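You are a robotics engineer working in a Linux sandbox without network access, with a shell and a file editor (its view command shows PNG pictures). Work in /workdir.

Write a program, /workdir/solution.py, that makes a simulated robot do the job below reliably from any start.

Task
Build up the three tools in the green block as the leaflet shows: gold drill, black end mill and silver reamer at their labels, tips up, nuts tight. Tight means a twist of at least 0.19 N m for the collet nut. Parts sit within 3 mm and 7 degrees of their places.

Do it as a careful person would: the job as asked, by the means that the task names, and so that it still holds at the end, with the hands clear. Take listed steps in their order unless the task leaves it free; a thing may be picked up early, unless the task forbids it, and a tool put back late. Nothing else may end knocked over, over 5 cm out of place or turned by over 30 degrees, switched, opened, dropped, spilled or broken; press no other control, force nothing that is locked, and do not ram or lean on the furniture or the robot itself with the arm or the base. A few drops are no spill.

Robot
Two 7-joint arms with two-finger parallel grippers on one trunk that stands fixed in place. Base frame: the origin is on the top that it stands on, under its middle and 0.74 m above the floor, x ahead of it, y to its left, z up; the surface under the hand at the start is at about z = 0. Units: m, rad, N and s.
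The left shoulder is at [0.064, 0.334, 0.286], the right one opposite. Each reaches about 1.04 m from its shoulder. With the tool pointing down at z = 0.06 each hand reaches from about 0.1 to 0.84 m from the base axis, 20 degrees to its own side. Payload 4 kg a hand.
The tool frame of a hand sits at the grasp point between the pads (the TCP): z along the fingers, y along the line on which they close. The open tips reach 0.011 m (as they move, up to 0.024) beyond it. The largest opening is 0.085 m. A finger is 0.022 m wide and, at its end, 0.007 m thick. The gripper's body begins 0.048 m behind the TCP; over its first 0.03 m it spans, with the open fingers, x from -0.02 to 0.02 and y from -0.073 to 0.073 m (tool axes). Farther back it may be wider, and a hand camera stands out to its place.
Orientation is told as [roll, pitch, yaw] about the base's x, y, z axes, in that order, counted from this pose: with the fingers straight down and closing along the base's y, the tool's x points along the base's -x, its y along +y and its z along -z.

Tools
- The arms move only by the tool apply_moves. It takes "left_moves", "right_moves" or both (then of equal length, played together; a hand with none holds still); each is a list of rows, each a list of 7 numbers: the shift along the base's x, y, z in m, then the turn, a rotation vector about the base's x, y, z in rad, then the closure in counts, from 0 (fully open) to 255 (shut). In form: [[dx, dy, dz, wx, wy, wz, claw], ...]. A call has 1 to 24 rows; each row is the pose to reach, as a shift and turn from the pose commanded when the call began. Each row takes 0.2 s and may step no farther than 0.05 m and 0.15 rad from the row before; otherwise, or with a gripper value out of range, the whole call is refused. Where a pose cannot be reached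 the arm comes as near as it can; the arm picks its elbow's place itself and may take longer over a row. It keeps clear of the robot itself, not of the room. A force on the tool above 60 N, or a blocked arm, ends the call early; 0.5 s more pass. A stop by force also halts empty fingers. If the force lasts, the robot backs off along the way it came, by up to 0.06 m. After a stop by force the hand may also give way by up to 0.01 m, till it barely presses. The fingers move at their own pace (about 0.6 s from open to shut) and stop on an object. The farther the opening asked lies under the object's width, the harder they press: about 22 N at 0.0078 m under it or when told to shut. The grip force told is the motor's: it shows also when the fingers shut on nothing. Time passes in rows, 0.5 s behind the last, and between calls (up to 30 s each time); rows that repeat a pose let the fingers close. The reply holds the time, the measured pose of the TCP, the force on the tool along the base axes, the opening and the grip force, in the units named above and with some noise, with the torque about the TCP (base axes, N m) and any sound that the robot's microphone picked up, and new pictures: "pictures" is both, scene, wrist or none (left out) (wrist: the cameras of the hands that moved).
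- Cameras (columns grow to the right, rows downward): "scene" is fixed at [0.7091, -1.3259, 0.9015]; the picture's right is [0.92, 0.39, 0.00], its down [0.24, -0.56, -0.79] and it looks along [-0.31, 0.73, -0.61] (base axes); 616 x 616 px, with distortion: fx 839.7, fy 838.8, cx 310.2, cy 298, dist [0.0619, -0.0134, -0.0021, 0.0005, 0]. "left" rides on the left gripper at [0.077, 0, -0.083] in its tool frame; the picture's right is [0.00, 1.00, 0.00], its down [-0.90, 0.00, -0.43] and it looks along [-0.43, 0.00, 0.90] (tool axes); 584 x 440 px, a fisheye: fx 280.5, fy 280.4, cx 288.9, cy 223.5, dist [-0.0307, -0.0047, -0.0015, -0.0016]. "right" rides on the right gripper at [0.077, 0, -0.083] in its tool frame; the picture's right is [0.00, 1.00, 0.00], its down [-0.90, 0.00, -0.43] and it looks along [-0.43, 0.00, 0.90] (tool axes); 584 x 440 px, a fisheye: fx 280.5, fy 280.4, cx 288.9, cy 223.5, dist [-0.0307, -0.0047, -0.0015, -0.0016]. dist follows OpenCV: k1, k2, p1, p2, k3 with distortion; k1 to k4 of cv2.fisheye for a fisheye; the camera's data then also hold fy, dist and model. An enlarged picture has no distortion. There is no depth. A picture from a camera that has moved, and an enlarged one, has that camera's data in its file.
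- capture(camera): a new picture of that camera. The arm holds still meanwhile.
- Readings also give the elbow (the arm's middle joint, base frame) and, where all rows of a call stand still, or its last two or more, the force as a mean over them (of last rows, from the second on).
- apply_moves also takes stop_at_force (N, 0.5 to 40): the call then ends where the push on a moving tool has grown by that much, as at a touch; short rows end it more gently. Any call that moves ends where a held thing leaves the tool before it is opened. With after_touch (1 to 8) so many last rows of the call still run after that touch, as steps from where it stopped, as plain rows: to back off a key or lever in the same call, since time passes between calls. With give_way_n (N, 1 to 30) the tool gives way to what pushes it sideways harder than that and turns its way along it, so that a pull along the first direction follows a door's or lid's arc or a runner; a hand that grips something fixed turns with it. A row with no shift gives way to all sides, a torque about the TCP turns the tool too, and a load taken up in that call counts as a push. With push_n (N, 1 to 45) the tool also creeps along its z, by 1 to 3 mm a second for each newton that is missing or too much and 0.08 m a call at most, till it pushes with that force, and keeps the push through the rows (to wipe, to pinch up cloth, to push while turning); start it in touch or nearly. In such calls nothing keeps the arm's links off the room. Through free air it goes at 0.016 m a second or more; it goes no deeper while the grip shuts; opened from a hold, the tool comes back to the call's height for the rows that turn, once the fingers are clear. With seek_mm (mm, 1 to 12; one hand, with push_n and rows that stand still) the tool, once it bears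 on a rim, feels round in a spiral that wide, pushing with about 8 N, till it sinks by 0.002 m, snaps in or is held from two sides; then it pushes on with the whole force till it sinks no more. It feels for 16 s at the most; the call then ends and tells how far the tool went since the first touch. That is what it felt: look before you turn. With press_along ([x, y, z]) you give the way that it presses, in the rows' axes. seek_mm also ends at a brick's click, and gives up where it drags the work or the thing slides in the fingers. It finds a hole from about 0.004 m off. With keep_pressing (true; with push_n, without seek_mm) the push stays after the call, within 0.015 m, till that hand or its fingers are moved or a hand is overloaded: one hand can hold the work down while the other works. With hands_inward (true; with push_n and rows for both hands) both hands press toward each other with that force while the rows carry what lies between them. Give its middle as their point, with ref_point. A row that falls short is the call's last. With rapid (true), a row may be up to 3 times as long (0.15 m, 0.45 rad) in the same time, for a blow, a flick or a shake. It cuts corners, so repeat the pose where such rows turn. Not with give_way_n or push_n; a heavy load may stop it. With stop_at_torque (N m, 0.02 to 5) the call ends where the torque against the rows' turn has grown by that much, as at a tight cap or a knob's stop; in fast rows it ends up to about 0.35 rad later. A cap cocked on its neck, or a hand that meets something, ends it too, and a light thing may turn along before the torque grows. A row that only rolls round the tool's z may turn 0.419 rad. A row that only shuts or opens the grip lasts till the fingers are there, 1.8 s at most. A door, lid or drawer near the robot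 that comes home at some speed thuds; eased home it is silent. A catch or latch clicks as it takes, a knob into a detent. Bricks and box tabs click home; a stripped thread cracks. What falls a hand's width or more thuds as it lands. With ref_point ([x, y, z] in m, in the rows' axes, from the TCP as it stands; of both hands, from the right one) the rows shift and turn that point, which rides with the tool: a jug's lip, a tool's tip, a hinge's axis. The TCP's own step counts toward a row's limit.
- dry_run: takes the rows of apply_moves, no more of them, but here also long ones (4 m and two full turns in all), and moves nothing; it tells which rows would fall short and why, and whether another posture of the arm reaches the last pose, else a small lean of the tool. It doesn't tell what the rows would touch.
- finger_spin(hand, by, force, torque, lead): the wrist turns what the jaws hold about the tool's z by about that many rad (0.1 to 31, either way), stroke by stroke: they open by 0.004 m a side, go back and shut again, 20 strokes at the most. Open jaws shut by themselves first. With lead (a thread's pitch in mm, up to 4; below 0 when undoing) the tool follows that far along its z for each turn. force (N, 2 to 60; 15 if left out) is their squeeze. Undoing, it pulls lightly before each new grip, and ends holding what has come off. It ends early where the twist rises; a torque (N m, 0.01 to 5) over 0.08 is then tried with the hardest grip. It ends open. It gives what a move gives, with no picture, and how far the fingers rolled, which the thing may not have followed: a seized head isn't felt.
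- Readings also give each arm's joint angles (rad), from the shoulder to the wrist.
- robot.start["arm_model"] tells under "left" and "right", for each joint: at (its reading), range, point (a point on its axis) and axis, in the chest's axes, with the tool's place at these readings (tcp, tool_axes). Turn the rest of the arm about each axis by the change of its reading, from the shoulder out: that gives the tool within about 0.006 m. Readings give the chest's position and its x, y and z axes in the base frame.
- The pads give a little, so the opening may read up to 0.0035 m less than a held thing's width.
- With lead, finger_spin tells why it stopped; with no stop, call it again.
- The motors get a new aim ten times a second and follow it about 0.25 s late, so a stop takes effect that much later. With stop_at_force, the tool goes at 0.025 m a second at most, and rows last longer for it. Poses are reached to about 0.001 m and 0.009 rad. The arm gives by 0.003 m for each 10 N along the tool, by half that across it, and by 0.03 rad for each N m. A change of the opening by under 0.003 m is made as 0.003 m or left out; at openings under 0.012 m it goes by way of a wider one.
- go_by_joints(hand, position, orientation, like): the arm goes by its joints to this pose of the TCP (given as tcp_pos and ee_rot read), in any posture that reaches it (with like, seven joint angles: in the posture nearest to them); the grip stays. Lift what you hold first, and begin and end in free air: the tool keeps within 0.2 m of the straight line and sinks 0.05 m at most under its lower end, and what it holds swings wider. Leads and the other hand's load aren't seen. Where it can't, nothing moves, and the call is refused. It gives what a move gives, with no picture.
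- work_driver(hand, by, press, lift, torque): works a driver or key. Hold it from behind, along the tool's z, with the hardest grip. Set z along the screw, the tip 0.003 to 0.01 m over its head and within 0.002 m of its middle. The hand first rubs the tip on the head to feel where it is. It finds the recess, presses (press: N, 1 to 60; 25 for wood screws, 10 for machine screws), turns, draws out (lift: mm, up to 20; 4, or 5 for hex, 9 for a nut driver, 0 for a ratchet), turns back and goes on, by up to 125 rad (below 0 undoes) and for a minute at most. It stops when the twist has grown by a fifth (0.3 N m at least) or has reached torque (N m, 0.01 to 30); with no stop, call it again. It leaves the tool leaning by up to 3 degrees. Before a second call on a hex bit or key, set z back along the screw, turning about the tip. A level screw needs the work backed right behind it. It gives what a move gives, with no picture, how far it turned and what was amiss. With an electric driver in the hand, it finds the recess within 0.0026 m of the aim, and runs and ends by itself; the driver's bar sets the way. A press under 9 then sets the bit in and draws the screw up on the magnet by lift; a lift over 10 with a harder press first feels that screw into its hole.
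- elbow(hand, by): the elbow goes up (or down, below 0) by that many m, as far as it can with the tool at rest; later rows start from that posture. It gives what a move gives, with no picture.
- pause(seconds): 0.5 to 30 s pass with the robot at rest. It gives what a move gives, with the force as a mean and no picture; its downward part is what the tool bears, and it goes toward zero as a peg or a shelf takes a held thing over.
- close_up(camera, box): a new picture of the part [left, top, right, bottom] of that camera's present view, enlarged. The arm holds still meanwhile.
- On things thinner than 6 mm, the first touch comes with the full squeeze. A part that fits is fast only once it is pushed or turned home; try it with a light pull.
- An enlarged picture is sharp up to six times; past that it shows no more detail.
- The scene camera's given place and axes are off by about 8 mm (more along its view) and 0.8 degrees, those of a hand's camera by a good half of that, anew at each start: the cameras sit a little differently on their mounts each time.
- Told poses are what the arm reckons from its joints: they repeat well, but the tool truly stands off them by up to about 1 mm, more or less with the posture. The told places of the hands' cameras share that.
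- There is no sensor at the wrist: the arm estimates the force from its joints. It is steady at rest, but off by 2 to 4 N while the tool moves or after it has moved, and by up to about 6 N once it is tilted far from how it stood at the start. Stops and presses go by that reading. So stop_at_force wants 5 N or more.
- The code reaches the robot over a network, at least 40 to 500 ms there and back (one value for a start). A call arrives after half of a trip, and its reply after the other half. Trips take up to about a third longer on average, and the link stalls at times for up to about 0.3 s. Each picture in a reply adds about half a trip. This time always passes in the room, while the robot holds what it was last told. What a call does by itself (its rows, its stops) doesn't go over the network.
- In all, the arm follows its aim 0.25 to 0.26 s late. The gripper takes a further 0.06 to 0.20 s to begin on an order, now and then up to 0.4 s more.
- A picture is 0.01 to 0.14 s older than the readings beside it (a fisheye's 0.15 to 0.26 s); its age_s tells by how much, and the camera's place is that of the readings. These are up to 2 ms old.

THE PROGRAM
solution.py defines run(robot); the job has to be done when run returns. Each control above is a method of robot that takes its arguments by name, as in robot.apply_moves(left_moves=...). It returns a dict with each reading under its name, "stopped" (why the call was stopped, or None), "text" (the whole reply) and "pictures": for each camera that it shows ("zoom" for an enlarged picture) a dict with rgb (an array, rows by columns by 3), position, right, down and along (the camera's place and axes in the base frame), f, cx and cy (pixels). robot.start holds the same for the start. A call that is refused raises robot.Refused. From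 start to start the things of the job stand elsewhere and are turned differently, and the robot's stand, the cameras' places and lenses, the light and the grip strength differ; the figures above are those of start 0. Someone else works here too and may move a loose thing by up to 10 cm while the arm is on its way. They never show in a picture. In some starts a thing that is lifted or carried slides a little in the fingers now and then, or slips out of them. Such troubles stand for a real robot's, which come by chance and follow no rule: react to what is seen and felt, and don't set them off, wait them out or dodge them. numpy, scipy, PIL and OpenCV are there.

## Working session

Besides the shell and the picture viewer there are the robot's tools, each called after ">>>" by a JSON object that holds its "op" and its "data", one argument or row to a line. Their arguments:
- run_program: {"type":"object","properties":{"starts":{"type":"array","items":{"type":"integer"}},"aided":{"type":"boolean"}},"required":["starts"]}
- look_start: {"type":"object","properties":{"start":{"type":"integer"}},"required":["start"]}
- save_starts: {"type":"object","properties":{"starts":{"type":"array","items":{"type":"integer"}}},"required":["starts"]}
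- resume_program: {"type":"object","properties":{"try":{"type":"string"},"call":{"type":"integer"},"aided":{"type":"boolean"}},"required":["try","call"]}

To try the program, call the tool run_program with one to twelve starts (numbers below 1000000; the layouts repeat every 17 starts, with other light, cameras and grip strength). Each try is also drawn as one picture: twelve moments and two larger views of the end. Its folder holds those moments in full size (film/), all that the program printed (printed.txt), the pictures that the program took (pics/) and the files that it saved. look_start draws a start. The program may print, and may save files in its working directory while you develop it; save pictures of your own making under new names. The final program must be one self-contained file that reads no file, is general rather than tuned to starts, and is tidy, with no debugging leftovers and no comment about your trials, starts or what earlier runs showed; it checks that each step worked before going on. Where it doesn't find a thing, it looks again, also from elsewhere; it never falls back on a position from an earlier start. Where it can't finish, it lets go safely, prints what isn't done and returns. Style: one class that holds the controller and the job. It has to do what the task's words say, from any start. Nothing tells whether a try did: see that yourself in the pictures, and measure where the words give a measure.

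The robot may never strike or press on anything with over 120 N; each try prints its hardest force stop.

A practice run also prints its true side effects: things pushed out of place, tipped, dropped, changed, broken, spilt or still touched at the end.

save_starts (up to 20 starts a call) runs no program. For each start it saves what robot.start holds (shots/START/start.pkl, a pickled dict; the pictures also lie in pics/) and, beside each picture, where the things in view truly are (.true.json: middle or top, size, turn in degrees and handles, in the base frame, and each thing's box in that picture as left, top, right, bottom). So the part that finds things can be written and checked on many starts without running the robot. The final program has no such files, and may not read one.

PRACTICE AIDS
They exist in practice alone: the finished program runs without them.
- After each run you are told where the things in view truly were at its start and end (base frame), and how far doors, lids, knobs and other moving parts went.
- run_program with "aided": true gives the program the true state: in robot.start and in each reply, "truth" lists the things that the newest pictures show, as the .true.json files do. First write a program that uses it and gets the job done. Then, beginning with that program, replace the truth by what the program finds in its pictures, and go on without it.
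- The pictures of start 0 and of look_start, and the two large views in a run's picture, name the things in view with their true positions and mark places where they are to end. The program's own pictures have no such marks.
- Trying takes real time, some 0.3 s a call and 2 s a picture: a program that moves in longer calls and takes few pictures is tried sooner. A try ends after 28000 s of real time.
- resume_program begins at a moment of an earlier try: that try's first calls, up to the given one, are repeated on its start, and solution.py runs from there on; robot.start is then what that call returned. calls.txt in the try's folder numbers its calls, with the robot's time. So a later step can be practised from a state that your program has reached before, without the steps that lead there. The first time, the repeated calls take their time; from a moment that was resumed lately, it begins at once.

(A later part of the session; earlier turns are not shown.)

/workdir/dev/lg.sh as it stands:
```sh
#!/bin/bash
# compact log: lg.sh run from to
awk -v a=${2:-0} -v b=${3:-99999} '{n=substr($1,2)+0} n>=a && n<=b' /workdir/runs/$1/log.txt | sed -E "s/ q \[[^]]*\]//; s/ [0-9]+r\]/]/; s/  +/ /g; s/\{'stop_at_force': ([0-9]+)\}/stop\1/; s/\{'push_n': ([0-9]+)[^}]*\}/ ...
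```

```bash
cd /workdir/dev && ./lg.sh 026_start27 201 300 200 | grep -v "go_by\|dead" | head -70
```

```text
[201 485s] apply 2 [0.3651 -0.3365 0.1104] [0.002 0. -2.599] F [-0.2 1.2 -0.3] Tz 0.0 w 0.0431 0.1 
[202 487s] apply 7 [0.3643 -0.3364 0.1702] [0.002 0. -2.599] F [-0.1 -0.3 -0.9] Tz -0.12 w 0.0431 0.1 
[205 491s] sight chuck mid [0.3647 -0.3362 0.063] tilt 0.4 score 0.79 ERR [0.7 -0.2 0.] true tilt 0 yaw -45.0 foot 0.014 axis off [0. 0. 0.] views [np.float64(0.38), np.float64(0.58)]
[205 491s] ===== 197 install [(0.0, 'collet')]
[205 491s] take collet mid [0.442 -0.6767 0.0175] tilt 0.0 score 0.40 ERR [-0. 0.3 -0.5] true tilt 0 yaw 174.0 socket 0.0
[206 494s] apply 2 [0.3627 -0.3345 0.1687] [0. -0.348 -0.784] F [-0.5 0.6 -0.3] Tz -0.05 w 0.0364 0.0 
[211 502s] apply 3 [0.4426 -0.6771 0.138] [0.005 -0.002 -2.271] F [0.2 -0.4 -0.6] Tz 0.05 w 0.0364 0.1 
[211 502s] hover collet mid [0.4421 -0.6771 0.0175] tilt 0.0 score 0.53 ERR [0.1 -0.1 -0.5] true tilt 0 yaw 174.0
[212 506s] apply 16 stop9 [0.4424 -0.6768 0.0433] [0.003 -0.002 -2.262] F [-0.4 -0.4 -0.5] Tz 0.22 w 0.0364 0.1 
[213 508s] apply 2 [0.4423 -0.6769 0.0443] [-0.005 -0.002 -2.262] F [-0.4 0.1 0.9] Tz 0.19 w 0.0249 26.8 
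[214 511s] apply 12 [0.4428 -0.677 0.1814] [-0.005 -0.002 -2.262] F [1.3 -0.1 -2.2] Tz 0.02 w 0.0249 26.5 
[214 511s] taken [0.4423 -0.6769 0.0443 -0.005 -0.002 -2.262] held [-0.0002 0. 0.0443] [-0.002 -0. -1.]
[218 517s] apply 3 [0.2976 -0.2687 0.1821] [0. 0.007 -1.307] F [-1.4 -0.3 -1.5] Tz 0.0 w 0.0249 27.0 
[220 523s] apply 24 stop7 [0.2975 -0.2682 0.1363] [-0.002 -0.005 -1.307] F [-0.7 0.6 -0.7] Tz 0.07 w 0.0249 26.6 
[220 523s] lowered [0.2975 -0.2687 0.092] False
[221 525s] apply 2 [0.2976 -0.2682 0.1364] [-0.002 -0.005 -1.307] F [-0.1 0.5 0.3] Tz 0.06 w 0.0361 0.2 
[222 527s] apply 6 [0.2971 -0.2687 0.1829] [0.002 -0.006 -1.307] F [0.4 0. -0.7] Tz 0.03 w 0.0361 0.1 
[225 539s] sight collet mid [0.2975 -0.2685 0.1064] tilt 0.3 score 0.66 ERR [0.5 0.5 0.4] true tilt 0 yaw -128.0 foot 0.0889 axis off [-0.2 0.1 0.] views [np.float64(0.44), np.float64(0.6)]
[225 539s] ===== 217 install [(-0.095, 'collet')]
[225 539s] take collet mid [0.4018 -0.204 0.0175] tilt 0.0 score 0.51 ERR [-0.2 0. -0.5] true tilt 0 yaw -26.0 socket -0.095
[229 547s] apply 3 [0.4039 -0.2056 0.1395] [-0.002 -0.176 2.269] F [-0.5 -0.9 -0.6] Tz -0.01 w 0.0361 0.1 
[229 547s] hover collet mid [0.402 -0.2038 0.0175] tilt 0.0 score 0.54 ERR [-0. 0.2 -0.5] true tilt 0 yaw -26.0
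[230 552s] apply 16 stop9 [0.4036 -0.2056 0.0431] [0.005 -0.173 2.267] F [-0.5 0. -0.6] Tz 0.1 w 0.0361 0.1 
[231 553s] apply 2 [0.4036 -0.2055 0.0431] [0.005 -0.173 2.267] F [-0.8 -0.1 -0.5] Tz 0.09 w 0.0 21.7 
[232 555s] apply 2 [0.4036 -0.2055 0.0431] [0.005 -0.173 2.267] F [-0.8 -0.1 -0.6] Tz 0.09 w 0.0361 0.0 
[232 555s] PRINT Once more: the fingers did not get hold of the collet.
[233 556s] apply 2 [0.4037 -0.2056 0.0441] [0.005 -0.173 2.267] F [-0.4 -0.2 -0.8] Tz 0.03 w 0.042 0.1 
[234 558s] apply 4 [0.4043 -0.2058 0.1441] [0.003 -0.171 2.267] F [0.2 0.8 0.7] Tz 0.06 w 0.042 0.0 
[234 558s] ===== 226 install [(-0.095, 'collet')]
[234 558s] take collet mid [0.402 -0.2038 0.0175] tilt 0.0 score 0.54 ERR [-0. 0.2 -0.5] true tilt 0 yaw -26.0 socket -0.095
[235 560s] apply 2 [0.4043 -0.2058 0.1434] [0.005 -0.173 2.267] F [0.2 0.8 0.9] Tz 0.07 w 0.0361 0.0 
[238 561s] PRINT Once more: the collet is no longer where it was.
[239 564s] apply 2 [0.4038 -0.2055 0.1391] [-0.002 -0.177 2.269] F [1.5 0.9 0.6] Tz 0.19 w 0.042 0.2 
[240 565s] apply 1 [0.4038 -0.2055 0.1391] [-0.002 -0.177 2.269] F [1.4 0.8 0.8] Tz 0.19 w 0.042 0.0 
[240 565s] ===== 232 take_stock []
[241 566s] apply 2 [0.4037 -0.2055 0.139] [-0.002 -0.177 2.269] F [1.3 0.9 0.8] Tz 0.19 w 0.0851 0.1 
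[256 599s] fixtures [0.2976 -0.269 5.4968] [0.0017 0.0016 -0.0135 -0.0009 -0.0099 -0.0083] (array([0.4932, -0.4682, 8.1771]), array([0.0708, -0.0975, 5.4861]), array([0.4915, -0.1497, 5.347]))
[259 604s] inspect ['collet'] [0.2746 -0.3556 0.0175] -> collet mid [0.275 -0.3555 0.0175] tilt 0.0 score 0.53 ERR [1. -0.5 -0.5] true tilt 0 yaw -62.0 [('collet', 0.53), ('collet', 0.26), ('collet', 
[261 607s] inspect ['collet'] [0.402 -0.2038 0.0175] -> NOTHING []
[263 610s] inspect ['nut'] [0.4454 -0.5458 0.035] -> nut mid [0.4454 -0.5452 0.035] tilt 0.0 score 0.48 ERR [1.4 0.8 0.] true tilt 0 yaw -72.0 [('nut', 0.48), ('nut', 0.38), ('nut', 0.3)]
[265 613s] inspect ['nut'] [0.5135 -0.5239 0.035] -> nut mid [0.5141 -0.5231 0.035] tilt 0.0 score 0.49 ERR [1.1 -0.1 0.] true tilt 0 yaw -72.0 [('nut', 0.49), ('nut', 0.36), ('nut', 0.36)]
[267 616s] inspect ['nut'] [0.5819 -0.5012 0.035] -> nut mid [0.5823 -0.5004 0.035] tilt 0.0 score 0.46 ERR [1.3 -0.4 0.] true tilt 0 yaw -72.0 [('nut', 0.46), ('nut', 0.46), ('nut', 0.33)]
[269 619s] inspect ['reamer'] [0.427 -0.4909 0.046] -> drill mid [0.4271 -0.4908 0.044] tilt 0.0 score 0.74 ERR [1.1 0.2 -2.] true tilt 0 yaw -72.0 [('drill', 0.74), ('drill', 0.28), ('drill', 0.23)]
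[271 622s] inspect ['mill'] [0.564 -0.446 0.041] -> mill mid [0.5641 -0.4454 0.041] tilt 0.0 score 0.66 ERR [1.1 -0.4 0.] true tilt 0 yaw -72.0 [('mill', 0.66), ('mill', 0.26), ('mill', 0.24)]
[273 624s] inspect ['drill'] [0.4958 -0.4683 0.044] -> reamer mid [0.4955 -0.4679 0.046] tilt 0.0 score 0.64 ERR [1.5 0.1 2.] true tilt 0 yaw -72.0 [('reamer', 0.64), ('reamer', 0.32), ('reamer', 0.2)
[278 637s] inspect ['collet'] [0.3636 -0.1246 0.0175] -> collet mid [0.3634 -0.1252 0.0175] tilt 0.0 score 0.45 ERR [1.4 -0.2 -0.5] true tilt 0 yaw -26.0 [('collet', 0.45), ('collet', 0.19), ('collet'
[278 637s] stock [('collet', array([0.275, -0.356, 0.])), ('nut', array([0.445, -0.545, 0.024])), ('nut', array([0.514, -0.523, 0.024])), ('nut', array([0.582, -0.5 , 0.024])), ('reamer', array([0.427
[278 637s] ===== 270 install [(-0.095, 'collet')]
[278 637s] take collet mid [0.275 -0.3555 0.0175] tilt 0.0 score 0.53 ERR [1. -0.5 -0.5] true tilt 0 yaw -62.0 socket -0.095
[279 640s] apply 2 [0.3455 -0.1068 0.146] [0.004 -0.351 -0.787] F [-1. -0.2 -0.3] Tz 0.16 w 0.0364 0.1 
[285 649s] apply 3 [0.277 -0.3539 0.1392] [0.005 -0.174 -2.443] F [-1. 1. -0.8] Tz -0.04 w 0.0364 0.0 
[285 649s] hover collet mid [0.2747 -0.3553 0.0175] tilt 0.0 score 0.57 ERR [0.7 -0.3 -0.5] true tilt 0 yaw -62.0
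[286 654s] apply 16 stop9 [0.2769 -0.3528 0.0439] [-0.004 -0.176 -2.442] F [-1.2 0.8 -0.8] Tz 0.28 w 0.0364 0.1 
[287 655s] apply 2 [0.2767 -0.3531 0.0436] [-0.004 -0.178 -2.442] F [-1.5 0.7 -0.1] Tz 0.26 w 0.0249 26.7 
[288 658s] apply 12 [0.2775 -0.3529 0.1818] [-0.002 -0.175 -2.442] F [0. 0.4 -2.5] Tz -0.05 w 0.0249 27.4 
[288 658s] taken [0.2767 -0.3531 0.0436 -0.004 -0.178 -2.442] held [0.0048 0. 0.0434] [-0.1771 -0. -0.9842]
[293 665s] apply 3 [0.2307 -0.1992 0.1816] [0.002 -0.178 -1.658] F [-0.4 0.1 -0.9] Tz 0.04 w 0.0249 26.3 
[295 671s] apply 24 stop7 [0.231 -0.1991 0.1376] [0. -0.178 -1.658] F [-1. 0.2 -0.9] Tz 0.28 w 0.0249 26.7 
[295 671s] lowered [0.2307 -0.202 0.094] False
[296 673s] apply 2 [0.2311 -0.199 0.1377] [0. -0.178 -1.658] F [-0.6 0.2 -0.1] Tz 0.28 w 0.0361 0.1 
[297 674s] apply 5 [0.2309 -0.1983 0.1815] [0. -0.178 -1.658] F [-1. 0.4 -1.] Tz -0.03 w 0.0361 0.1 
[300 680s] sight collet mid [0.2303 -0.2016 0.1066] tilt 0.2 score 0.60 ERR [0.3 0.4 0.6] true tilt 0 yaw -15.0 foot 0.0891 axis off [0.1 0.1 0.] views [np.float64(0.57), np.float64(0.6)]
[300 680s] ===== 292 install [(0.095, 'collet')]
[300 680s] take collet mid [0.3634 -0.1252 0.0175] tilt 0.0 score 0.45 ERR [1.4 -0.2 -0.5] true tilt 0 yaw -26.0 socket 0.095
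```

```bash
cd /workdir/dev && ./lg.sh 026_start27 591 662 170 | head -75
```

```text
[591 1286s] sight nut mid [0.3647 -0.336 0.1188] tilt 2.3 score 0.46 ERR [0.7 0. -0.2] true tilt 0 yaw -47.0 foot 0.1078 axis off [0.1 0.7 0.] views [np.float64(0.4), np.
[591 1286s] ===== 580 tighten [(0.095, None)]
[592 1289s] go_by 0 off 0.7 dq 0.01 [0.3651 -0.3359 0.208] [0.003 -0.002 -2.6] F [1. 0.6 -0.8] Tz 0.02 w 0.0532 0.0 
[594 1294s] apply 15 stop9 [0.3641 -0.3359 0.1216] [-0.002 0.003 -2.601] F [2.2 1. -0.9] Tz 0.01 w 0.0532 0.0 
[594 1294s] stroke 22 [0.3646 -0.3359 0.1225 0. 0. -2.6] -5.33
[595 1296s] apply 2 [0.3642 -0.3359 0.1218] [-0.002 0.003 -2.601] F [2.1 0.9 -0.7] Tz 0.01 w 0.0417 26.2 
[596 1298s] apply 7 [0.3646 -0.3358 0.1214] [0. 0. 0.951] F [-1.5 1.1 -1.3] Tz 0.07 w 0.0417 26.4 
[597 1300s] apply 2 [0.3646 -0.3359 0.1214] [-0.002 -0.002 0.953] F [0.4 1. -1.7] Tz 0.07 w 0.0529 0.0 
[598 1303s] apply 7 [0.3648 -0.3363 0.1222] [0. 0.002 -2.597] F [0.9 -1.2 -0.4] Tz 0.08 w 0.0529 0.1 
[599 1305s] apply 2 [0.3646 -0.3362 0.1232] [0.002 0. -2.597] F [0.7 -1.2 -0.6] Tz 0.06 w 0.0417 26.4 
[600 1308s] apply 7 [0.3639 -0.3357 0.1225] [-0.003 0. 0.953] F [-1.7 -0.9 1.4] Tz -0.05 w 0.0417 27.0 
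[601 1309s] apply 2 [0.3647 -0.3358 0.1211] [-0.003 0. 0.953] F [0.8 -0.1 -0.9] Tz -0.01 w 0.0532 0.2 
[602 1312s] apply 7 [0.3644 -0.336 0.123] [0.007 0.002 -2.599] F [0.2 1. -0.7] Tz 0.05 w 0.0532 0.1 
[603 1314s] apply 2 [0.3645 -0.3358 0.1233] [0.005 0.002 -2.604] F [-0.5 1.1 2.4] Tz 0.04 w 0.042 26.5 
[604 1316s] apply 7 [0.3636 -0.3364 0.1225] [-0.002 -0.002 0.958] F [-3.2 -1.7 4.8] Tz 0.08 w 0.042 27.0 
[605 1318s] apply 2 [0.3636 -0.3364 0.1225] [-0.002 -0.002 0.958] F [0.5 -0.7 -1.] Tz 0.04 w 0.0532 0.0 
[606 1321s] apply 7 [0.3651 -0.3357 0.1209] [0.005 -0.001 -2.594] F [1.4 0.2 -1.9] Tz 0.02 w 0.0529 0.1 
[607 1323s] apply 2 [0.365 -0.3354 0.1211] [0.005 -0.002 -2.6] F [1.2 0.1 -1.6] Tz 0.0 w 0.0417 26.0 
[608 1325s] apply 7 [0.3635 -0.3361 0.121] [-0.005 0.004 0.944] F [-4.8 -2.5 -1.9] Tz 0.08 w 0.0417 27.3 
[609 1328s] apply 2 [0.3635 -0.336 0.121] [-0.007 0.004 0.941] F [1.4 0.4 -1.4] Tz -0.03 w 0.0532 0.1 
[610 1330s] apply 7 [0.3663 -0.3354 0.123] [0.004 0. -2.59] F [1.5 -0.1 -1.4] Tz 0.07 w 0.0532 0.0 
[611 1332s] apply 2 [0.366 -0.3351 0.1229] [0.006 0. -2.587] F [1.1 0.5 -1.1] Tz 0.1 w 0.042 26.9 
[612 1335s] apply 7 [0.3634 -0.3369 0.1224] [-0.002 0. 0.946] F [-5. -1.8 3.2] Tz -0.03 w 0.042 27.2 
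[613 1336s] apply 2 [0.3634 -0.337 0.1224] [-0.001 0. 0.941] F [-0.2 0. 0.8] Tz -0.08 w 0.0532 0.0 
[614 1339s] apply 7 [0.3661 -0.336 0.1215] [0.002 -0.002 -2.587] F [0.9 0.9 -1.7] Tz 0.04 w 0.0532 0.2 
[615 1341s] apply 2 [0.3657 -0.3355 0.1213] [-0.002 -0.002 -2.592] F [1.1 0.7 -1.1] Tz 0.09 w 0.042 26.7 
[616 1344s] apply 7 [0.3635 -0.3359 0.1215] [-0.005 0.002 0.95] F [-6.2 -4.3 -1.4] Tz 0.12 w 0.042 26.5 
[617 1346s] apply 2 [0.3635 -0.3358 0.1215] [-0.007 0. 0.942] F [0. -0.1 -0.8] Tz 0.06 w 0.0532 0.0 
[618 1349s] apply 7 [0.366 -0.3363 0.1218] [0.005 0.002 -2.587] F [2.1 -0.7 -1.5] Tz 0.2 w 0.0532 0.1 
[619 1351s] apply 2 [0.365 -0.3357 0.1225] [0.005 0. -2.585] F [-0.4 1.2 -0.7] Tz 0.15 w 0.042 26.6 
[620 1354s] apply 7 [0.3643 -0.3362 0.1221] [0.002 0. 0.942] F [-7. -3.4 0.3] Tz 0.02 w 0.042 26.8 
[621 1356s] apply 2 [0.3643 -0.3361 0.1221] [0. -0.002 0.939] F [0. -0.3 -2.2] Tz -0.07 w 0.0532 0.1 
[622 1359s] apply 7 [0.3661 -0.3369 0.1222] [0.001 -0.002 -2.579] F [0.2 0. -0.4] Tz 0.06 w 0.0532 0.0 
[623 1361s] apply 2 [0.3658 -0.3358 0.1222] [-0.002 0.002 -2.588] F [0.8 2.9 -0.6] Tz 0.0 w 0.042 25.8 
[624 1364s] apply 7 [0.3633 -0.3367 0.1219] [0. 0. 0.946] F [-5.9 -4. 1.9] Tz 0.04 w 0.042 26.8 
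[625 1366s] apply 2 [0.3633 -0.3367 0.1219] [0. -0.002 0.942] F [0.1 0.2 -0.8] Tz -0.03 w 0.0532 0.1 
[626 1369s] apply 7 [0.3662 -0.3355 0.1219] [0.009 0.002 -2.581] F [1.4 -1. -0.3] Tz 0.0 w 0.0532 0.0 
[627 1370s] apply 2 [0.366 -0.3348 0.1221] [0.002 -0.002 -2.587] F [1.5 -1.2 -0.3] Tz 0.04 w 0.042 26.1 
[628 1373s] apply 7 [0.3633 -0.3368 0.122] [-0.004 0.003 0.946] F [-4.9 -4.9 0.7] Tz 0.03 w 0.042 26.5 
[629 1376s] apply 2 [0.3633 -0.3367 0.122] [-0.005 0.004 0.937] F [0.6 -0.3 -1.8] Tz -0.1 w 0.0532 0.0 
[630 1378s] apply 7 [0.3659 -0.335 0.1222] [0.007 0.002 -2.585] F [0.1 1.2 -1.1] Tz 0.06 w 0.0532 0.0 
[631 1380s] apply 2 [0.3658 -0.3349 0.122] [0.007 0.002 -2.585] F [0.4 0.5 -1.] Tz 0.08 w 0.042 26.9 
[632 1383s] apply 7 [0.3645 -0.3354 0.1215] [-0.004 -0.005 0.953] F [-1.3 -0.4 -1.8] Tz 0.17 w 0.042 26.8 
[633 1384s] apply 2 [0.3651 -0.337 0.1214] [-0.004 -0.005 0.951] F [0.9 -1.3 -1.5] Tz -0.08 w 0.0532 0.1 
[634 1387s] apply 7 [0.3645 -0.3359 0.1219] [0.009 0.003 -2.595] F [1.3 0.2 -1.] Tz -0.02 w 0.0532 0.0 
[635 1389s] apply 2 [0.3641 -0.336 0.1228] [0.005 0. -2.599] F [2. 0.9 -0.9] Tz -0.06 w 0.042 26.7 
[636 1392s] apply 7 [0.3651 -0.3342 0.1215] [-0.005 -0.002 0.96] F [1.6 3.1 -0.5] Tz 0.16 w 0.042 26.3 
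[637 1393s] apply 2 [0.3645 -0.3352 0.1212] [-0.005 0. 0.951] F [1. 0.8 -0.2] Tz -0.05 w 0.0532 0.0 
[638 1396s] apply 7 [0.3649 -0.336 0.1226] [0.007 0.002 -2.594] F [1.5 0. -0.6] Tz 0.01 w 0.0532 0.0 
[639 1398s] apply 2 [0.3646 -0.3355 0.1225] [0.003 0.002 -2.599] F [1.1 0.7 -0.7] Tz 0.01 w 0.042 26.7 
[640 1400s] apply 7 [0.3647 -0.3351 0.1218] [-0.004 0.005 0.958] F [-3. -0.6 -0.6] Tz 0.17 w 0.042 26.3 
[641 1402s] apply 2 [0.3649 -0.3365 0.1218] [-0.004 0.004 0.956] F [0.5 1.5 -0.1] Tz -0.02 w 0.0532 0.1 
[642 1405s] apply 7 [0.3642 -0.3358 0.1215] [0.007 -0.005 -2.597] F [0.1 0.9 -0.3] Tz 0.06 w 0.0532 0.1 
[643 1406s] apply 2 [0.3642 -0.3357 0.1219] [0.007 0.002 -2.602] F [-0.1 1.3 0.4] Tz 0.04 w 0.042 26.6 
[644 1409s] apply 7 [0.3654 -0.3343 0.1217] [-0.002 -0.007 0.955] F [-0.8 0. 0.3] Tz 0.33 w 0.042 26.6 
[645 1411s] apply 2 [0.3644 -0.336 0.1219] [-0.002 -0.007 0.955] F [1.8 -1. 0.4] Tz 0.07 w 0.0532 0.2 
[646 1414s] apply 7 [0.3652 -0.3366 0.1227] [-0.004 0.001 -2.597] F [1.4 -0.2 -1.6] Tz -0.12 w 0.0532 0.1 
[647 1416s] apply 2 [0.3649 -0.336 0.1225] [-0.004 0.003 -2.599] F [0.7 0.5 -0.9] Tz -0.04 w 0.042 26.5 
[648 1417s] apply 1 [0.3651 -0.3358 0.1225] [0. -0.005 -2.644] F [0.4 -0.5 -0.5] Tz 0.24 w 0.042 27.0 
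[649 1418s] apply 1 [0.3648 -0.336 0.1225] [0.003 0.007 -2.702] F [2.5 -1.2 -1.2] Tz 0.25 w 0.042 26.0 
[650 1419s] apply 1 [0.3646 -0.3361 0.1225] [0.002 -0.004 -2.74] F [1.6 -3.1 0.7] Tz 0.28 w 0.042 26.3 
[651 1420s] apply 1 [0.3637 -0.3363 0.1225] [-0.002 0.004 -2.789] F [0.6 -2.5 1.4] Tz 0.41 w 0.042 27.0 
[652 1421s] apply 1 [0.3647 -0.3361 0.1224] [0.002 0.004 -2.85] F [1. -2.7 1.1] Tz 0.26 w 0.042 26.5 
[653 1422s] apply 1 [0.3653 -0.336 0.1223] [-0.002 -0.005 -2.895] F [1.7 -4.1 -0.6] Tz 0.25 w 0.042 26.7 
[654 1423s] apply 1 [0.3658 -0.3359 0.1223] [0.001 -0.002 -2.939] F [2.9 -3. -1.8] Tz 0.26 w 0.042 26.8 
[655 1424s] apply 1 [0.3643 -0.3361 0.1225] [0.004 0.002 -2.995] F [3.9 -2.5 -1.3] Tz 0.22 w 0.042 26.9 
[656 1425s] apply 2 [0.3628 -0.335 0.1223] [0.004 0.002 -2.995] F [1.1 -0.4 -1.2] Tz 0.0 w 0.0532 0.1 
[657 1428s] apply 7 [0.3628 -0.3347 0.1823] [0.004 0.002 -2.995] F [1.6 0.1 -1.7] Tz -0.05 w 0.0532 0.0 
[659 1433s] go_by 0 off 0.4 dq 0.18 [0.363 -0.3337 0.2168] [-0.002 -0.346 -1.049] F [-1.1 0.4 -0.2] Tz 0.09 w 0.0532 0.0 
[660 1433s] sight nut mid [0.3645 -0.3358 0.1127] tilt 0.5 score 0.44 ERR [0.5 0.2 -0.3] true tilt 0 yaw -69.0 foot 0.1017 axis off [-0.2 0.4 0.] views [np.float64(0.45),
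[660 1433s] PRINT The three tools are built and their nuts are tight.
[661 1436s] apply 2 [0.3631 -0.3337 0.2168] [-0.002 -0.346 -1.049] F [-1. 0.2 0.] Tz 0.09 w 0.0591 0.0 
[662 1437s] apply 2 [0.363 -0.3341 0.2675] [0.002 -0.346 -1.051] F [-0.5 0.1 1.5] Tz -0.04 w 0.0591 0.0 
[662 1437s] PRINT real 2125 pics 116 MB 213
```

```bash
cd /workdir/runs && ls | tr '\n' ' ' | cut -c1-1500; echo; grep -l "finger_spin\|finge " */calls.txt */printed.txt */log.txt 2>/dev/null | head; 
```

```text
002_start0 004_start0 005_start0 006_start0 007_start0 008_start0 009_start0 010_start0 011_start0 012_start0 013_start0 014_start0 015_start0 016_start0 017_start1 017_start16 018_start10 018_start12 018_start13 018_start2 018_start3 018_start4 018_start5 018_start6 018_start7 018_start9 019_start1 020_start1 021_start1 023_start1 023_start3 024_start0 024_start10 024_start2 024_start4 024_start5 024_start6 024_start7 024_start9 025_start5 026_start11 026_start14 026_start15 026_start21 026_start22 026_start26 026_start27 026_start8 

009_start0/calls.txt
012_start0/calls.txt
```

```bash
cd /workdir/runs && grep -n "finger_spin" 009_start0/calls.txt 012_start0/calls.txt | cut -c1-250; cut -c1-330 009_start0/printed.txt | tail -30; echo ======; cut -c1-330 012_start0/printed.txt | tail -30
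```

```text
009_start0/calls.txt:57:57 132.3 s finger_spin
009_start0/calls.txt:60:60 193.0 s finger_spin
009_start0/calls.txt:63:63 268.7 s finger_spin
009_start0/calls.txt:66:66 298.5 s finger_spin
012_start0/calls.txt:90:90 192.2 s finger_spin
012_start0/calls.txt:91:91 204.8 s finger_spin
012_start0/calls.txt:92:92 217.7 s finger_spin
012_start0/calls.txt:93:93 246.5 s finger_spin
012_start0/calls.txt:94:94 273.0 s finger_spin
012_start0/calls.txt:95:95 290.9 s finger_spin
012_start0/calls.txt:96:96 309.4 s finger_spin
012_start0/calls.txt:97:97 333.4 s finger_spin
   TRUE end mill [0.297, -0.269, 0.123] -34.0 0 [0.088, 0.158]
grip time: 69.8|tcp_pos: [0.5172, -0.5533, 0.0522]|ee_rot: [0.002, 0.002, 2.546]|ft_force: [1.9, -2.3, 2.4]|mean force: [1.73, -2.27, 2.63]|torque: [0.32, 0.16, 0.22]|gripper_width: 0.0421|gripper_force: 22.2|joint angles: [-0.155, 0.805, 0.494, 1.628, -0.476, 0.831, 0.253]|right joints allow a turn about the tool's z of: [3.84,
 time: 74.5|tcp_pos: [0.2977, -0.2683, 0.2098]|ee_rot: [-0.002, 0.0, 2.355]|ft_force: [1.6, -1.0, -0.7]|mean force: [1.45, -0.59, -0.64]|torque: [0.18, 0.15, 0.15]|gripper_width: 0.0421|gripper_force: 22.1|joint angles: [0.677, -0.031, 0.422, 2.238, 0.016, 0.93, -1.052]|right joints allow a turn about the tool's z of: [1.92, -4.
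 time: 76.3|tcp_pos: [0.2974, -0.2691, 0.1594]|ee_rot: [-0.002, 0.0, 2.355]|ft_force: [0.9, -1.7, 1.6]|mean force: [1.23, -1.5, 1.15]|torque: [0.2, 0.19, 0.09]|gripper_width: 0.0421|gripper_force: 21.7|joint angles: [0.646, 0.084, 0.433, 2.344, -0.054, 0.721, -0.962]|right joints allow a turn about the tool's z of: [2.094, -4.01
!! time: 79.2|tcp_pos: [0.297, -0.269, 0.1361]|ee_rot: [0.0, 0.0, 2.355]|ft_force: [-0.2, 0.9, -3.5]|torque: [-0.11, -0.04, 0.14]|gripper_width: 0.0421|gripper_force: 22.1|joint angles: [0.621, 0.148, 0.422, 2.386, -0.105, 0.621, -0.906]|right joints allow a turn about the tool's z of: [3.84, -4.189]|stopped in row 10 (right han
in time: 79.2|tcp_pos: [0.297, -0.269, 0.1361]|ee_rot: [0.0, 0.0, 2.355]|ft_force: [-0.2, 0.9, -3.5]|torque: [-0.11, -0.04, 0.14]|gripper_width: 0.0421|gripper_force: 22.1|joint angles: [0.621, 0.148, 0.422, 2.386, -0.105, 0.621, -0.906]|right joints allow a turn about the tool's z of: [3.84, -4.189]|stopped in row 10 (right han
   TRUE collet nut [0.297, -0.269, 0.119] -45.0 0 [0.108, 0.13]
spin time: 132.3|tcp_pos: [0.2968, -0.2685, 0.1337]|ee_rot: [-0.003, 0.0, -0.714]|ft_force: [0.0, 0.2, 2.1]|mean force: [0.09, -0.06, 1.88]|torque: [-0.07, -0.08, 0.06]|gripper_width: 0.0637|gripper_force: 0.0|joint angles: [1.326, 0.946, 1.913, 2.405, -0.906, 1.314, -2.752]|fingers rolled: 12.497|strokes: 5
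{'stopped': None, 'time': 132.3, 'right_tcp_pos': [0.2968, -0.2685, 0.1337], 'right_ee_rot': [-0.003, 0.0, -0.714], 'right_ft_force': [0.0, 0.2, 2.1], 'right_mean force': [0.09, -0.06, 1.88], 'right_torque': [-0.07, -0.08, 0.06], 'right_gripper_width': 0.0637, 'right_gripper_force': 0.0, 'right_joint angles': [1.326, 0.946, 1.91
   TRUE collet nut [0.297, -0.268, 0.116] -40.0 0 [0.105, 0.127]
spin time: 193.0|tcp_pos: [0.2963, -0.2679, 0.1315]|ee_rot: [0.009, 0.0, -0.653]|ft_force: [1.9, 0.1, 0.7]|mean force: [1.68, -0.09, 0.6]|torque: [0.03, 0.33, 0.19]|gripper_width: 0.0637|gripper_force: 0.0|joint angles: [1.351, 0.84, 1.838, 2.419, -0.894, 1.196, -2.758]|fingers rolled: 12.497|strokes: 5
{'stopped': None, 'time': 193.0, 'right_tcp_pos': [0.2963, -0.2679, 0.1315], 'right_ee_rot': [0.009, 0.0, -0.653], 'right_ft_force': [1.9, 0.1, 0.7], 'right_mean force': [1.68, -0.09, 0.6], 'right_torque': [0.03, 0.33, 0.19], 'right_gripper_width': 0.0637, 'right_gripper_force': 0.0, 'right_joint angles': [1.351, 0.84, 1.838, 2.
   TRUE collet nut [0.297, -0.269, 0.113] -33.0 0 [0.102, 0.124]
spin time: 268.7|tcp_pos: [0.2974, -0.2683, 0.1382]|ee_rot: [0.011, 0.002, -0.562]|ft_force: [0.6, -2.0, 0.6]|mean force: [0.42, -2.64, 0.36]|torque: [0.37, 0.05, 0.26]|gripper_width: 0.0637|gripper_force: 0.1|joint angles: [1.333, 0.901, 1.904, 2.403, -0.892, 1.288, -2.62]|fingers rolled: 12.497|strokes: 5
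{'stopped': None, 'time': 268.7, 'right_tcp_pos': [0.2974, -0.2683, 0.1382], 'right_ee_rot': [0.011, 0.002, -0.562], 'right_ft_force': [0.6, -2.0, 0.6], 'right_mean force': [0.42, -2.64, 0.36], 'right_torque': [0.37, 0.05, 0.26], 'right_gripper_width': 0.0637, 'right_gripper_force': 0.1, 'right_joint angles': [1.333, 0.901, 1.90
   TRUE collet nut [0.297, -0.269, 0.113] -90.0 0 [0.102, 0.124]
spin time: 298.5|tcp_pos: [0.2973, -0.2684, 0.1411]|ee_rot: [0.007, -0.011, 0.876]|ft_force: [0.4, 0.3, 1.2]|mean force: [0.36, 0.25, 1.19]|torque: [-0.1, -0.08, 0.3]|gripper_width: 0.0632|gripper_force: 0.1|joint angles: [1.415, 0.529, 1.642, 2.398, -0.703, 0.92, -1.553]|fingers rolled: 2.217|strokes: 3|stopped: the twist at th
{'stopped': 'the twist at the wrist rose to the torque asked for', 'time': 298.5, 'right_tcp_pos': [0.2973, -0.2684, 0.1411], 'right_ee_rot': [0.007, -0.011, 0.876], 'right_ft_force': [0.4, 0.3, 1.2], 'right_mean force': [0.36, 0.25, 1.19], 'right_torque': [-0.1, -0.08, 0.3], 'right_gripper_width': 0.0632, 'right_gripper_force':
   TRUE collet nut [0.297, -0.269, 0.113] -89.0 0 [0.102, 0.124]
======
start real 0 sim 177.3 z 0.1237 yaw -102.3 Fz -0.2 Tz 0.15 w 0.0421 g 21.5 nut [(0.113, -41.0, 0)] stopped in row 2 (right hand): the torque grew by the amount asked; the commanded pose is now the measured one
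slow real 4 sim 178.6 z 0.1236 yaw -110.3 Fz 0.1 Tz 0.5 w 0.0421 g 21.9 nut [(0.113, -43.0, 0)] None
slow real 7 sim 179.9 z 0.1235 yaw -118.9 Fz 0.6 Tz 0.4 w 0.0421 g 21.9 nut [(0.113, -43.0, 0)] None
slow real 11 sim 181.2 z 0.1233 yaw -127.5 Fz 0.8 Tz 0.38 w 0.0421 g 21.7 nut [(0.113, -45.0, 0)] None
slow real 15 sim 182.6 z 0.1235 yaw -135.9 Fz 0.6 Tz 0.36 w 0.0421 g 22.0 nut [(0.113, -45.0, 0)] None
pause real 20 sim 184.3 z 0.1235 yaw -135.9 Fz 0.6 Tz 0.32 w 0.0421 g 21.2 nut [(0.113, -45.0, 0)] None
spin 0.15 real 39 sim 192.2 z 0.1246 yaw 109.2 Fz 1.2 Tz 0.17 w 0.0624 g 0.0 nut [(0.113, -45.0, 0)] None
     ['fingers rolled: 2.007', 'strokes: 2']
spin 0.2 real 64 sim 204.8 z 0.1249 yaw 103.5 Fz -1.0 Tz 0.18 w 0.0637 g 0.0 nut [(0.113, -44.0, 0)] the twist at the wrist rose to the torque asked for
     ['fingers rolled: 0.035', 'strokes: 2', 'stopped: the twist at the wrist rose to the torque asked for']
spin 0.25 real 88 sim 217.7 z 0.1249 yaw 90.4 Fz -0.2 Tz 0.24 w 0.0637 g 0.0 nut [(0.113, -44.0, 0)] the twist at the wrist rose to the torque asked for
     ['fingers rolled: 0.035', 'strokes: 2', 'stopped: the twist at the wrist rose to the torque asked for']
spin 0.3 real 150 sim 246.5 z 0.1242 yaw 86.3 Fz 1.5 Tz 0.2 w 0.0624 g 0.1 nut [(0.113, -45.0, 0)] None
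     ['fingers rolled: 2.007', 'strokes: 3']
spin 0.4 real 203 sim 273.0 z 0.1244 yaw 94.0 Fz 0.8 Tz 0.11 w 0.0637 g 0.1 nut [(0.113, -45.0, 0)] None
     ['fingers rolled: 2.007', 'strokes: 3']
spin 0.5 real 242 sim 290.9 z 0.1244 yaw 40.3 Fz -0.2 Tz 0.11 w 0.0637 g 0.1 nut [(0.113, -45.0, 0)] None
     ['fingers rolled: 2.007', 'strokes: 2']
spin 0.7 real 283 sim 309.4 z 0.1268 yaw -13.5 Fz 0.2 Tz 0.14 w 0.0637 g 0.0 nut [(0.113, -45.0, 0)] None
     ['fingers rolled: 2.007', 'strokes: 3']
spin 1.0 real 330 sim 333.4 z 0.1282 yaw -6.5 Fz 0.2 Tz 0.02 w 0.0637 g 0.1 nut [(0.113, -45.0, 0)] None
     ['fingers rolled: 2.007', 'strokes: 3']
```

```bash
cd /workdir/runs && for d in 018* 019* 023* 024* 025* 026*; do echo -n "$d: "; grep -oE "w 0\.0(3[0-2]|24|25|42|41)[0-9]* [0-9]{2}\.[0-9]" $d/log.txt 2>/dev/null | awk '{s+=$3;n++} END{if(n) printf "%.1f; ", s/n; else printf "-; "}'; done; echo; grep -h -i "crack\|sound" 026*/log.txt | cut -c1-20,130-260 | sort | uniq | head -20; grep -h "stroke " 026*/log.txt | cut -c1-120 | awk '{print $5,$6,$7,$8,$9,$10,$11,$12,$13,$14}' | sort | uniq -c | sort -rn | head -30; cat ../dev/mock.py
```

```text
018_start10: -; 018_start12: -; 018_start13: -; 018_start2: -; 018_start3: -; 018_start4: -; 018_start5: -; 018_start6: -; 018_start7: -; 018_start9: -; 019_start1: -; 023_start1: 40.6; 023_start3: 22.8; 024_start0: -; 024_start10: 28.7; 024_start2: 38.9; 024_start4: 24.8; 024_start5: 35.7; 024_start6: 36.8; 024_start7: -; 024_start9: 25.8; 025_start5: 35.8; 026_start11: 24.7; 026_start14: 42.6; 026_start15: 32.8; 026_start21: 36.9; 026_start22: 26.7; 026_start26: 25.7; 026_start27: 26.6; 026_start8: 34.7; 
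     14 22 [ 0.2977 -0.2697 0.117 0. 0. -2.6 ] -5.33
     11 22 [ 0.265 -0.2381 0.1185 0. 0. -0.13 ] -2.8600000000000003
      5 22 [ 0.3318 -0.3052 0.117 0. 0. -2.6 ] -5.33
      5 22 [ 0.296 -0.2686 0.117 0. 0. -2.6 ] -5.33
      3 22 [ 0.3632 -0.3358 0.1225 0. 0. -2.6 ] -5.33
      3 22 [ 0.2979 -0.2689 0.117 0. 0. -2.6 ] -5.33
      2 22 [ 0.2974 -0.2688 0.117 0. 0. -2.6 ] -5.33
      2 22 [ 0.2302 -0.2015 0.1185 0. 0. -0. ] -2.73
      1 22 [ 0.3999 -0.3709 0.116 0. 0. -3.12 ] -5.8500000000000005
      1 22 [ 0.3997 -0.3718 0.116 0. 0. -3.12 ] -5.8500000000000005
      1 22 [ 0.3656 -0.3354 0.116 0. 0. -0.65 ] -3.38
      1 22 [ 0.3649 -0.336 0.116 0. 0. -0.65 ] -3.38
      1 22 [ 0.3647 -0.3362 0.116 0. 0. -0.65 ] -3.38
      1 22 [ 0.3646 -0.3359 0.1225 0. 0. -2.6 ] -5.33
      1 22 [ 0.3643 -0.3365 0.116 0. 0. -0.65 ] -3.38
      1 22 [ 0.364 -0.3356 0.116 0. 0. -0.65 ] -3.38
      1 22 [ 0.3326 -0.3038 0.116 0. 0. -0.52 ] -3.25
      1 22 [ 0.3324 -0.3048 0.116 0. 0. -0.52 ] -3.25
      1 22 [ 0.3283 -0.3707 0.116 0. 0. -3.12 ] -5.8500000000000005
      1 22 [ 0.2982 -0.2685 0.116 0. 0. -0.39 ] -3.12
      1 22 [ 0.2976 -0.269 0.116 0. 0. -0.39 ] -3.12
      1 22 [ 0.2976 -0.2689 0.116 0. 0. -0.39 ] -3.12
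      1 22 [ 0.2972 -0.2692 0.116 0. 0. -0.39 ] -3.12
      1 22 [ 0.2966 -0.2685 0.116 0. 0. -0.39 ] -3.12
      1 22 [ 0.2653 -0.2368 0.116 0. 0. -0.13 ] -2.8600000000000003
      1 22 [ 0.265 -0.2378 0.116 0. 0. -0.13 ] -2.8600000000000003
      1 22 [ 0.2613 -0.3029 0.116 0. -0.1745 -1.69 ] -4.42
      1 22 [ 0.2305 -0.2018 0.116 0. 0. -0. ] -2.73
      1 22 [ 0.2303 -0.2018 0.116 0. 0. -0. ] -2.73
      1 22 [ 0.2302 -0.2019 0.116 0. 0. -0. ] -2.73
"""kinematic mock: planner feasibility"""
from common import *
import json
LOOK=int(os.environ.get("LOOK",0))
cal=pickle.load(open('cal.pkl','rb')); fix=pickle.load(open('fix.pkl','rb'))
HEAD={(4,'chuck'):[-135],(5,'collet'):[40],(16,'collet'):[-44],(10,'chuck'):[-93]}
def head(s,t):
    if s==9: return -2 if t['yaw']==85 else 44
    return HEAD[s,NAME[t['name']]][0]
def true_parts(s):
    P=[]
    for t in truths(load(s)):
        if t['name'] not in NAME: continue
        k=NAME[t['name']]; tilt=np.radians(t['tilt']); ax=about_z(np.radians(head(s,t)))@[np.sin(tilt),0,np.cos(tilt)] if t['tilt']>5 else UP
        c=np.array(t['centre'])
        c[2]=min(KINDS[k].rests,key=lambda r:abs(r[0]-tilt))[1]+(0.024 if c[2]>.03 and k!='chuck' else 0)
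        p=make_part(k,c-ax*length_of(k)/2,ax,0.018 if k in LABELS else 0.)
        p.score=1; P.append(p)
    return P
class Refused(Exception): pass
class Bot:
    Refused=Refused
    def __init__(b,s): b.start=pickle.load(open(f'/workdir/shots/{s}/start.pkl','rb')); b.t=0; b.n=0; b.log=[]
    def dry_run(b,**k): return {'text':'every row'}
    def elbow(b,**k): return {}
    def go_by_joints(b,hand,position,orientation,like):
        b.t+=2.5; b.n+=1; b.g=getattr(b,'g',0)+1
        return {hand+'_tcp_pos':position,hand+'_ee_rot':orientation,'stopped':None}
    def apply_moves(b,**k):
        J=b.J; rows=np.array(k[J.hand+'_moves']); p=J.pose(); assert 1<=len(rows)<=24
        st=np.diff(rows[:,:3],axis=0,prepend=[[0,0,0]]); R=Rotation.from_rotvec(np.vstack([[0,0,0],rows[:,3:6]])); dr=(R[1:]*R[:-1].inv())
        rv=dr.as_rotvec(); z=tool_axes(p)[:,2]; roll=np.linalg.norm(np.cross(rv,z),axis=1)<1e-3
        if np.linalg.norm(st,axis=1).max()>.05 or (dr.magnitude()>np.where(roll,.419,.15)).any(): raise Refused(f'step {np.linalg.norm(st,axis=1).max()} {dr.magnitude().max()}')
        A=R[-1].as_matrix()@tool_axes(p); e=Rotation.from_matrix(A@FINGERS_DOWN).as_euler('xyz')
        b.t+=.2*len(rows)+.7+(np.linalg.norm(st,axis=1).sum()/.025 if 'stop_at_force' in k else 0); b.n+=1
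        w=FULL_OPENING-rows[-1,6]*METRES_PER_COUNT
        if rows[-1,6]>250: w=J.mockw
        return {J.hand+'_tcp_pos':p[:3]+rows[-1,:3],J.hand+'_ee_rot':e,J.hand+'_gripper_width':w,'stopped':None,J.hand+'_torque':[0,0,0.3*(rows[-1,6]>250)]}
import common
common.refine=lambda part,*a,**k: SimpleNamespace(**dict(vars(part),score=1))
class M(ToolBuilder):
    def close_up(J,point,r):
        px,d=J.pixel_of(point)
        if not(20<px[0]<564 and 20<px[1]<420): print('      out of view',px)
        return None
    def sighting(J,name,socket,h):
        p=make_part(name,J.axis_of(socket)+(KINDS[name].seat if len(socket.stack)<4 else .102)*UP); p.score=1; return p,[]
    def take_hold(J,part,socket=None):
        J.mockw=width_of(part)
        if not super().take_hold(part,socket): return False
        P=J.taken_from
        J.note+=' '+f'{part.kind} at {middle_of(part)[:2].round(2)} tilt {np.degrees(np.arccos(part.axis[2])):.0f} rp {np.degrees(P[3:5]).round()} lean {np.degrees(np.arctan2(J.held.axis[0],-J.held.axis[2])):.0f} gap {1e3*J.clearance(P[None],hand_spheres(J.mockw+PLAY))[0]:.1f}'
        return True
    def come_round(J,socket,part,*a):
        J.mockw=width_of(part); st=super().come_round(socket,part,*a); J.note2+=f' stroke lean {np.degrees(st[0,4]):.0f} n {len(st)}'; return st
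    def set_down(J,s):
        super().set_down(s); J.note+=f' -> down {middle_of(J.loose[-1]).round(2)} rp {np.degrees(J.pose()[3:5]).round()}'
    def drag_out(J,c):
        r=super().drag_out(c); J.note+=f' -> drag {r} {middle_of(J.loose[-1]).round(2)}'; return r
    def place(J,s):
        super().place(s)
        if not s.stack: J.unseated=make_part('chuck',J.axis_of(s)+.022*UP)
    def come_over(J,socket):
        if not super().come_over(socket): return False
        r=J.placings(J.held,socket,J.pose()[5:])[0]
        J.note2=f" drop {1e3*(moved(J.held,tool_axes(r[0]),r[0,:3]).foot[2]-KINDS[J.held.kind].seat):.1f} room {room_of(joints_of(J.shoulder,r[0])):.3f}"
        return True
def setup(s,cls=M):
    b=Bot(s); J=cls(b); b.J=J; J.block=cal[s][:3]; J.hand='left' if J.block[1]>0 else 'right'; J.shoulder=SHOULDERS[J.hand]
    J.camera=make_view(b.start['pictures'][J.hand]); (eye,axes),pose=J.camera.told,J.pose(); J.camera.told=(eye-pose[:3])@tool_axes(pose),axes@tool_axes(pose); set_mount(J.camera,J.mount)
    F=fix[s]; leaflet=F['leaflet']; wall=np.r_[(leaflet+about_z(J.block[2])@[0,0.35,0])[:2],J.block[2]]
    J.tops=[(J.block,PLATE),(F['collet stand'],PARTS_STAND)]
    J.fixtures=J.robot_shapes()+[slab(p,z) for p,z in J.tops]+[slab(J.block,BLOCK),slab(J.block,(2*SOCKET_PITCH+.06,.016,BLOCK[2]+KEY_HEIGHT)),slab(F['blue holder stand'],CHUCK_STAND),slope(leaflet,LEAFLET[0]+.02),slab(wall,(3,.2,2))]
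    J.loose=true_parts(s); J.stock_known=True
    for so in J.sockets: so.cutter=list(LABELS)[round(so.x/SOCKET_PITCH)+1]
    return J
if __name__=='__main__':
  for s in [int(a) for a in sys.argv[1:]] or STARTS:
    J=setup(s); print('== start',s,J.hand); t0=time.time()
    for p in J.loose*LOOK:
        try: J.look_at(middle_of(p),.06)
        except RuntimeError as e: print('  look',p.kind,p.foot,e)
    print('  looks: sim',round(J.robot.t),'cpu',round(time.time()-t0))
    for k in range(40):
        step=J.next_step()
        if not step: break
        t0=time.time(); s0=J.robot.t; J.note=J.note2=''; so=step.args[0]
        try:
            step(); print(f'  {so.x:+.2f}',J.note,J.note2,f'[sim {J.robot.t-s0:.0f} cpu {time.time()-t0:.1f}]')
        except (RuntimeError,Refused) as e:
            print(f'  {so.x:+.2f} FAIL',J.due(so),e,J.note,J.note2); k=J.due(so)
            if k: so.stack.append(make_part(k,J.axis_of(so)+KINDS[k].seat*UP))
            else: so.tight=True
            J.held=None; J.stock_known=True; J.back_off()
    print('  total sim',round(J.robot.t),'calls',J.robot.n,'gos',J.robot.g,flush=True)
```

```bash
cd /workdir/dev && for s in 21 8 15 26; do echo "--- $s"; grep "=====\|PRINT" ../runs/026_start$s/log.txt | sed -E 's/ [0-9]+r\]/]/' | cut -c1-100 | awk '{k=$0; sub(/^\[[^]]*\]/,"",k); sub(/===== [0-9]+/,"",k); if(!(k in seen) || seen[k]<2) print; seen[k]++}' | head -28; done
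```

```text
--- 21
[1 0s] ===== 1 take_stock []
[82 160s] ===== 80 install [(0.0, 'chuck')]
[109 213s] ===== 107 install [(-0.095, 'chuck')]
[142 279s] ===== 140 install [(0.095, 'chuck')]
[154 311s] ===== 152 install [(0.095, 'chuck')]
[161 325s] PRINT Once more: the fingers touched something on their way to the chuck.
[169 337s] PRINT Once more: the fingers touched something on their way to the chuck.
[292 562s] ===== 290 install [(0.0, 'collet')]
[311 596s] ===== 309 install [(-0.095, 'collet')]
[319 614s] PRINT Once more: the collet has slipped out of the fingers.
[321 616s] ===== 319 take_stock []
[694 1454s] PRINT Once more: can't find: collet.
[718 1504s] PRINT CRASH  *corner + 2 * half]])
[718 1504s] PRINT real 2015 pics 226 MB 241
--- 8
[1 0s] ===== 1 take_stock []
[105 224s] ===== 104 install [(0.0, 'chuck')]
[131 281s] ===== 130 install [(-0.095, 'chuck')]
[148 316s] ===== 147 install [(0.095, 'chuck')]
[175 377s] ===== 174 install [(0.0, 'collet')]
[197 417s] ===== 196 install [(-0.095, 'collet')]
[218 455s] ===== 217 install [(0.095, 'collet')]
[227 476s] PRINT Once more: there is no room to put the drill down.
[228 477s] ===== 227 install [(0.095, 'collet')]
[228 477s] PRINT Once more: there is no room to put the drill down.
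[241 491s] PRINT Stopped: this step has been tried too often.
[241 491s] PRINT Not done for the mill: cutter, nut, tightening.
[241 491s] PRINT Not done for the drill: cutter, nut, tightening.
[241 491s] PRINT Not done for the reamer: collet, cutter, nut, tightening.
[247 504s] PRINT real 756 pics 67 MB 227
--- 15
[1 0s] ===== 1 take_stock []
[56 104s] ===== 56 install [(0.0, 'chuck')]
[85 172s] ===== 85 install [(-0.095, 'chuck')]
[92 187s] PRINT Once more: the chuck has slipped out of the fingers.
[94 190s] ===== 94 take_stock []
[143 297s] ===== 143 install [(-0.095, 'chuck')]
[152 316s] PRINT Once more: the chuck has slipped out of the fingers.
[352 783s] ===== 348 install [(0.095, 'chuck')]
[369 842s] ===== 365 install [(0.095, 'chuck')]
[407 933s] ===== 403 install [(0.0, 'collet')]
[426 970s] ===== 422 install [(-0.095, 'collet')]
[434 988s] PRINT Once more: the collet has slipped out of the fingers.
[523 1201s] ===== 517 install [(-0.095, 'collet')]
[543 1249s] ===== 537 install [(0.095, 'collet')]
[552 1268s] PRINT Once more: there is no room to put the reamer down.
[553 1270s] ===== 547 install [(0.095, 'collet')]
[553 1270s] PRINT Once more: there is no room to put the reamer down.
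[566 1286s] PRINT Stopped: this step has been tried too often.
[566 1286s] PRINT Not done for the mill: cutter, nut, tightening.
[566 1286s] PRINT Not done for the drill: cutter, nut, tightening.
[566 1286s] PRINT Not done for the reamer: collet, cutter, nut, tightening.
[572 1300s] PRINT real 1763 pics 173 MB 235
--- 26
[1 0s] ===== 1 take_stock []
[96 206s] ===== 93 install [(0.0, 'chuck')]
[129 278s] ===== 126 install [(-0.095, 'chuck')]
[145 337s] ===== 142 install [(-0.095, 'chuck')]
[154 351s] PRINT Once more: the chuck has slipped out of the fingers.
[156 354s] ===== 153 take_stock []
[392 874s] ===== 381 install [(0.095, 'chuck')]
[409 931s] ===== 398 install [(0.095, 'chuck')]
[417 944s] PRINT Once more: the chuck has slipped out of the fingers.
[494 1094s] ===== 483 install [(0.0, 'collet')]
[516 1134s] ===== 505 install [(-0.095, 'collet')]
[537 1172s] ===== 526 install [(0.095, 'collet')]
[556 1212s] ===== 545 install [(0.0, 'mill')]
[575 1251s] ===== 564 install [(-0.095, 'drill')]
[593 1286s] ===== 582 install [(0.095, 'reamer')]
[613 1321s] ===== 602 install [(0.0, 'nut')]
[632 1364s] ===== 621 tighten [(0.0, None)]
[649 1404s] PRINT Once more: row 1 steps farther than a row can; nothing moved.
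[651 1406s] ===== 639 tighten [(0.0, None)]
[701 1502s] PRINT CRASH  *corner + 2 * half]])
[701 1502s] PRINT real 2060 pics 179 MB 235
```

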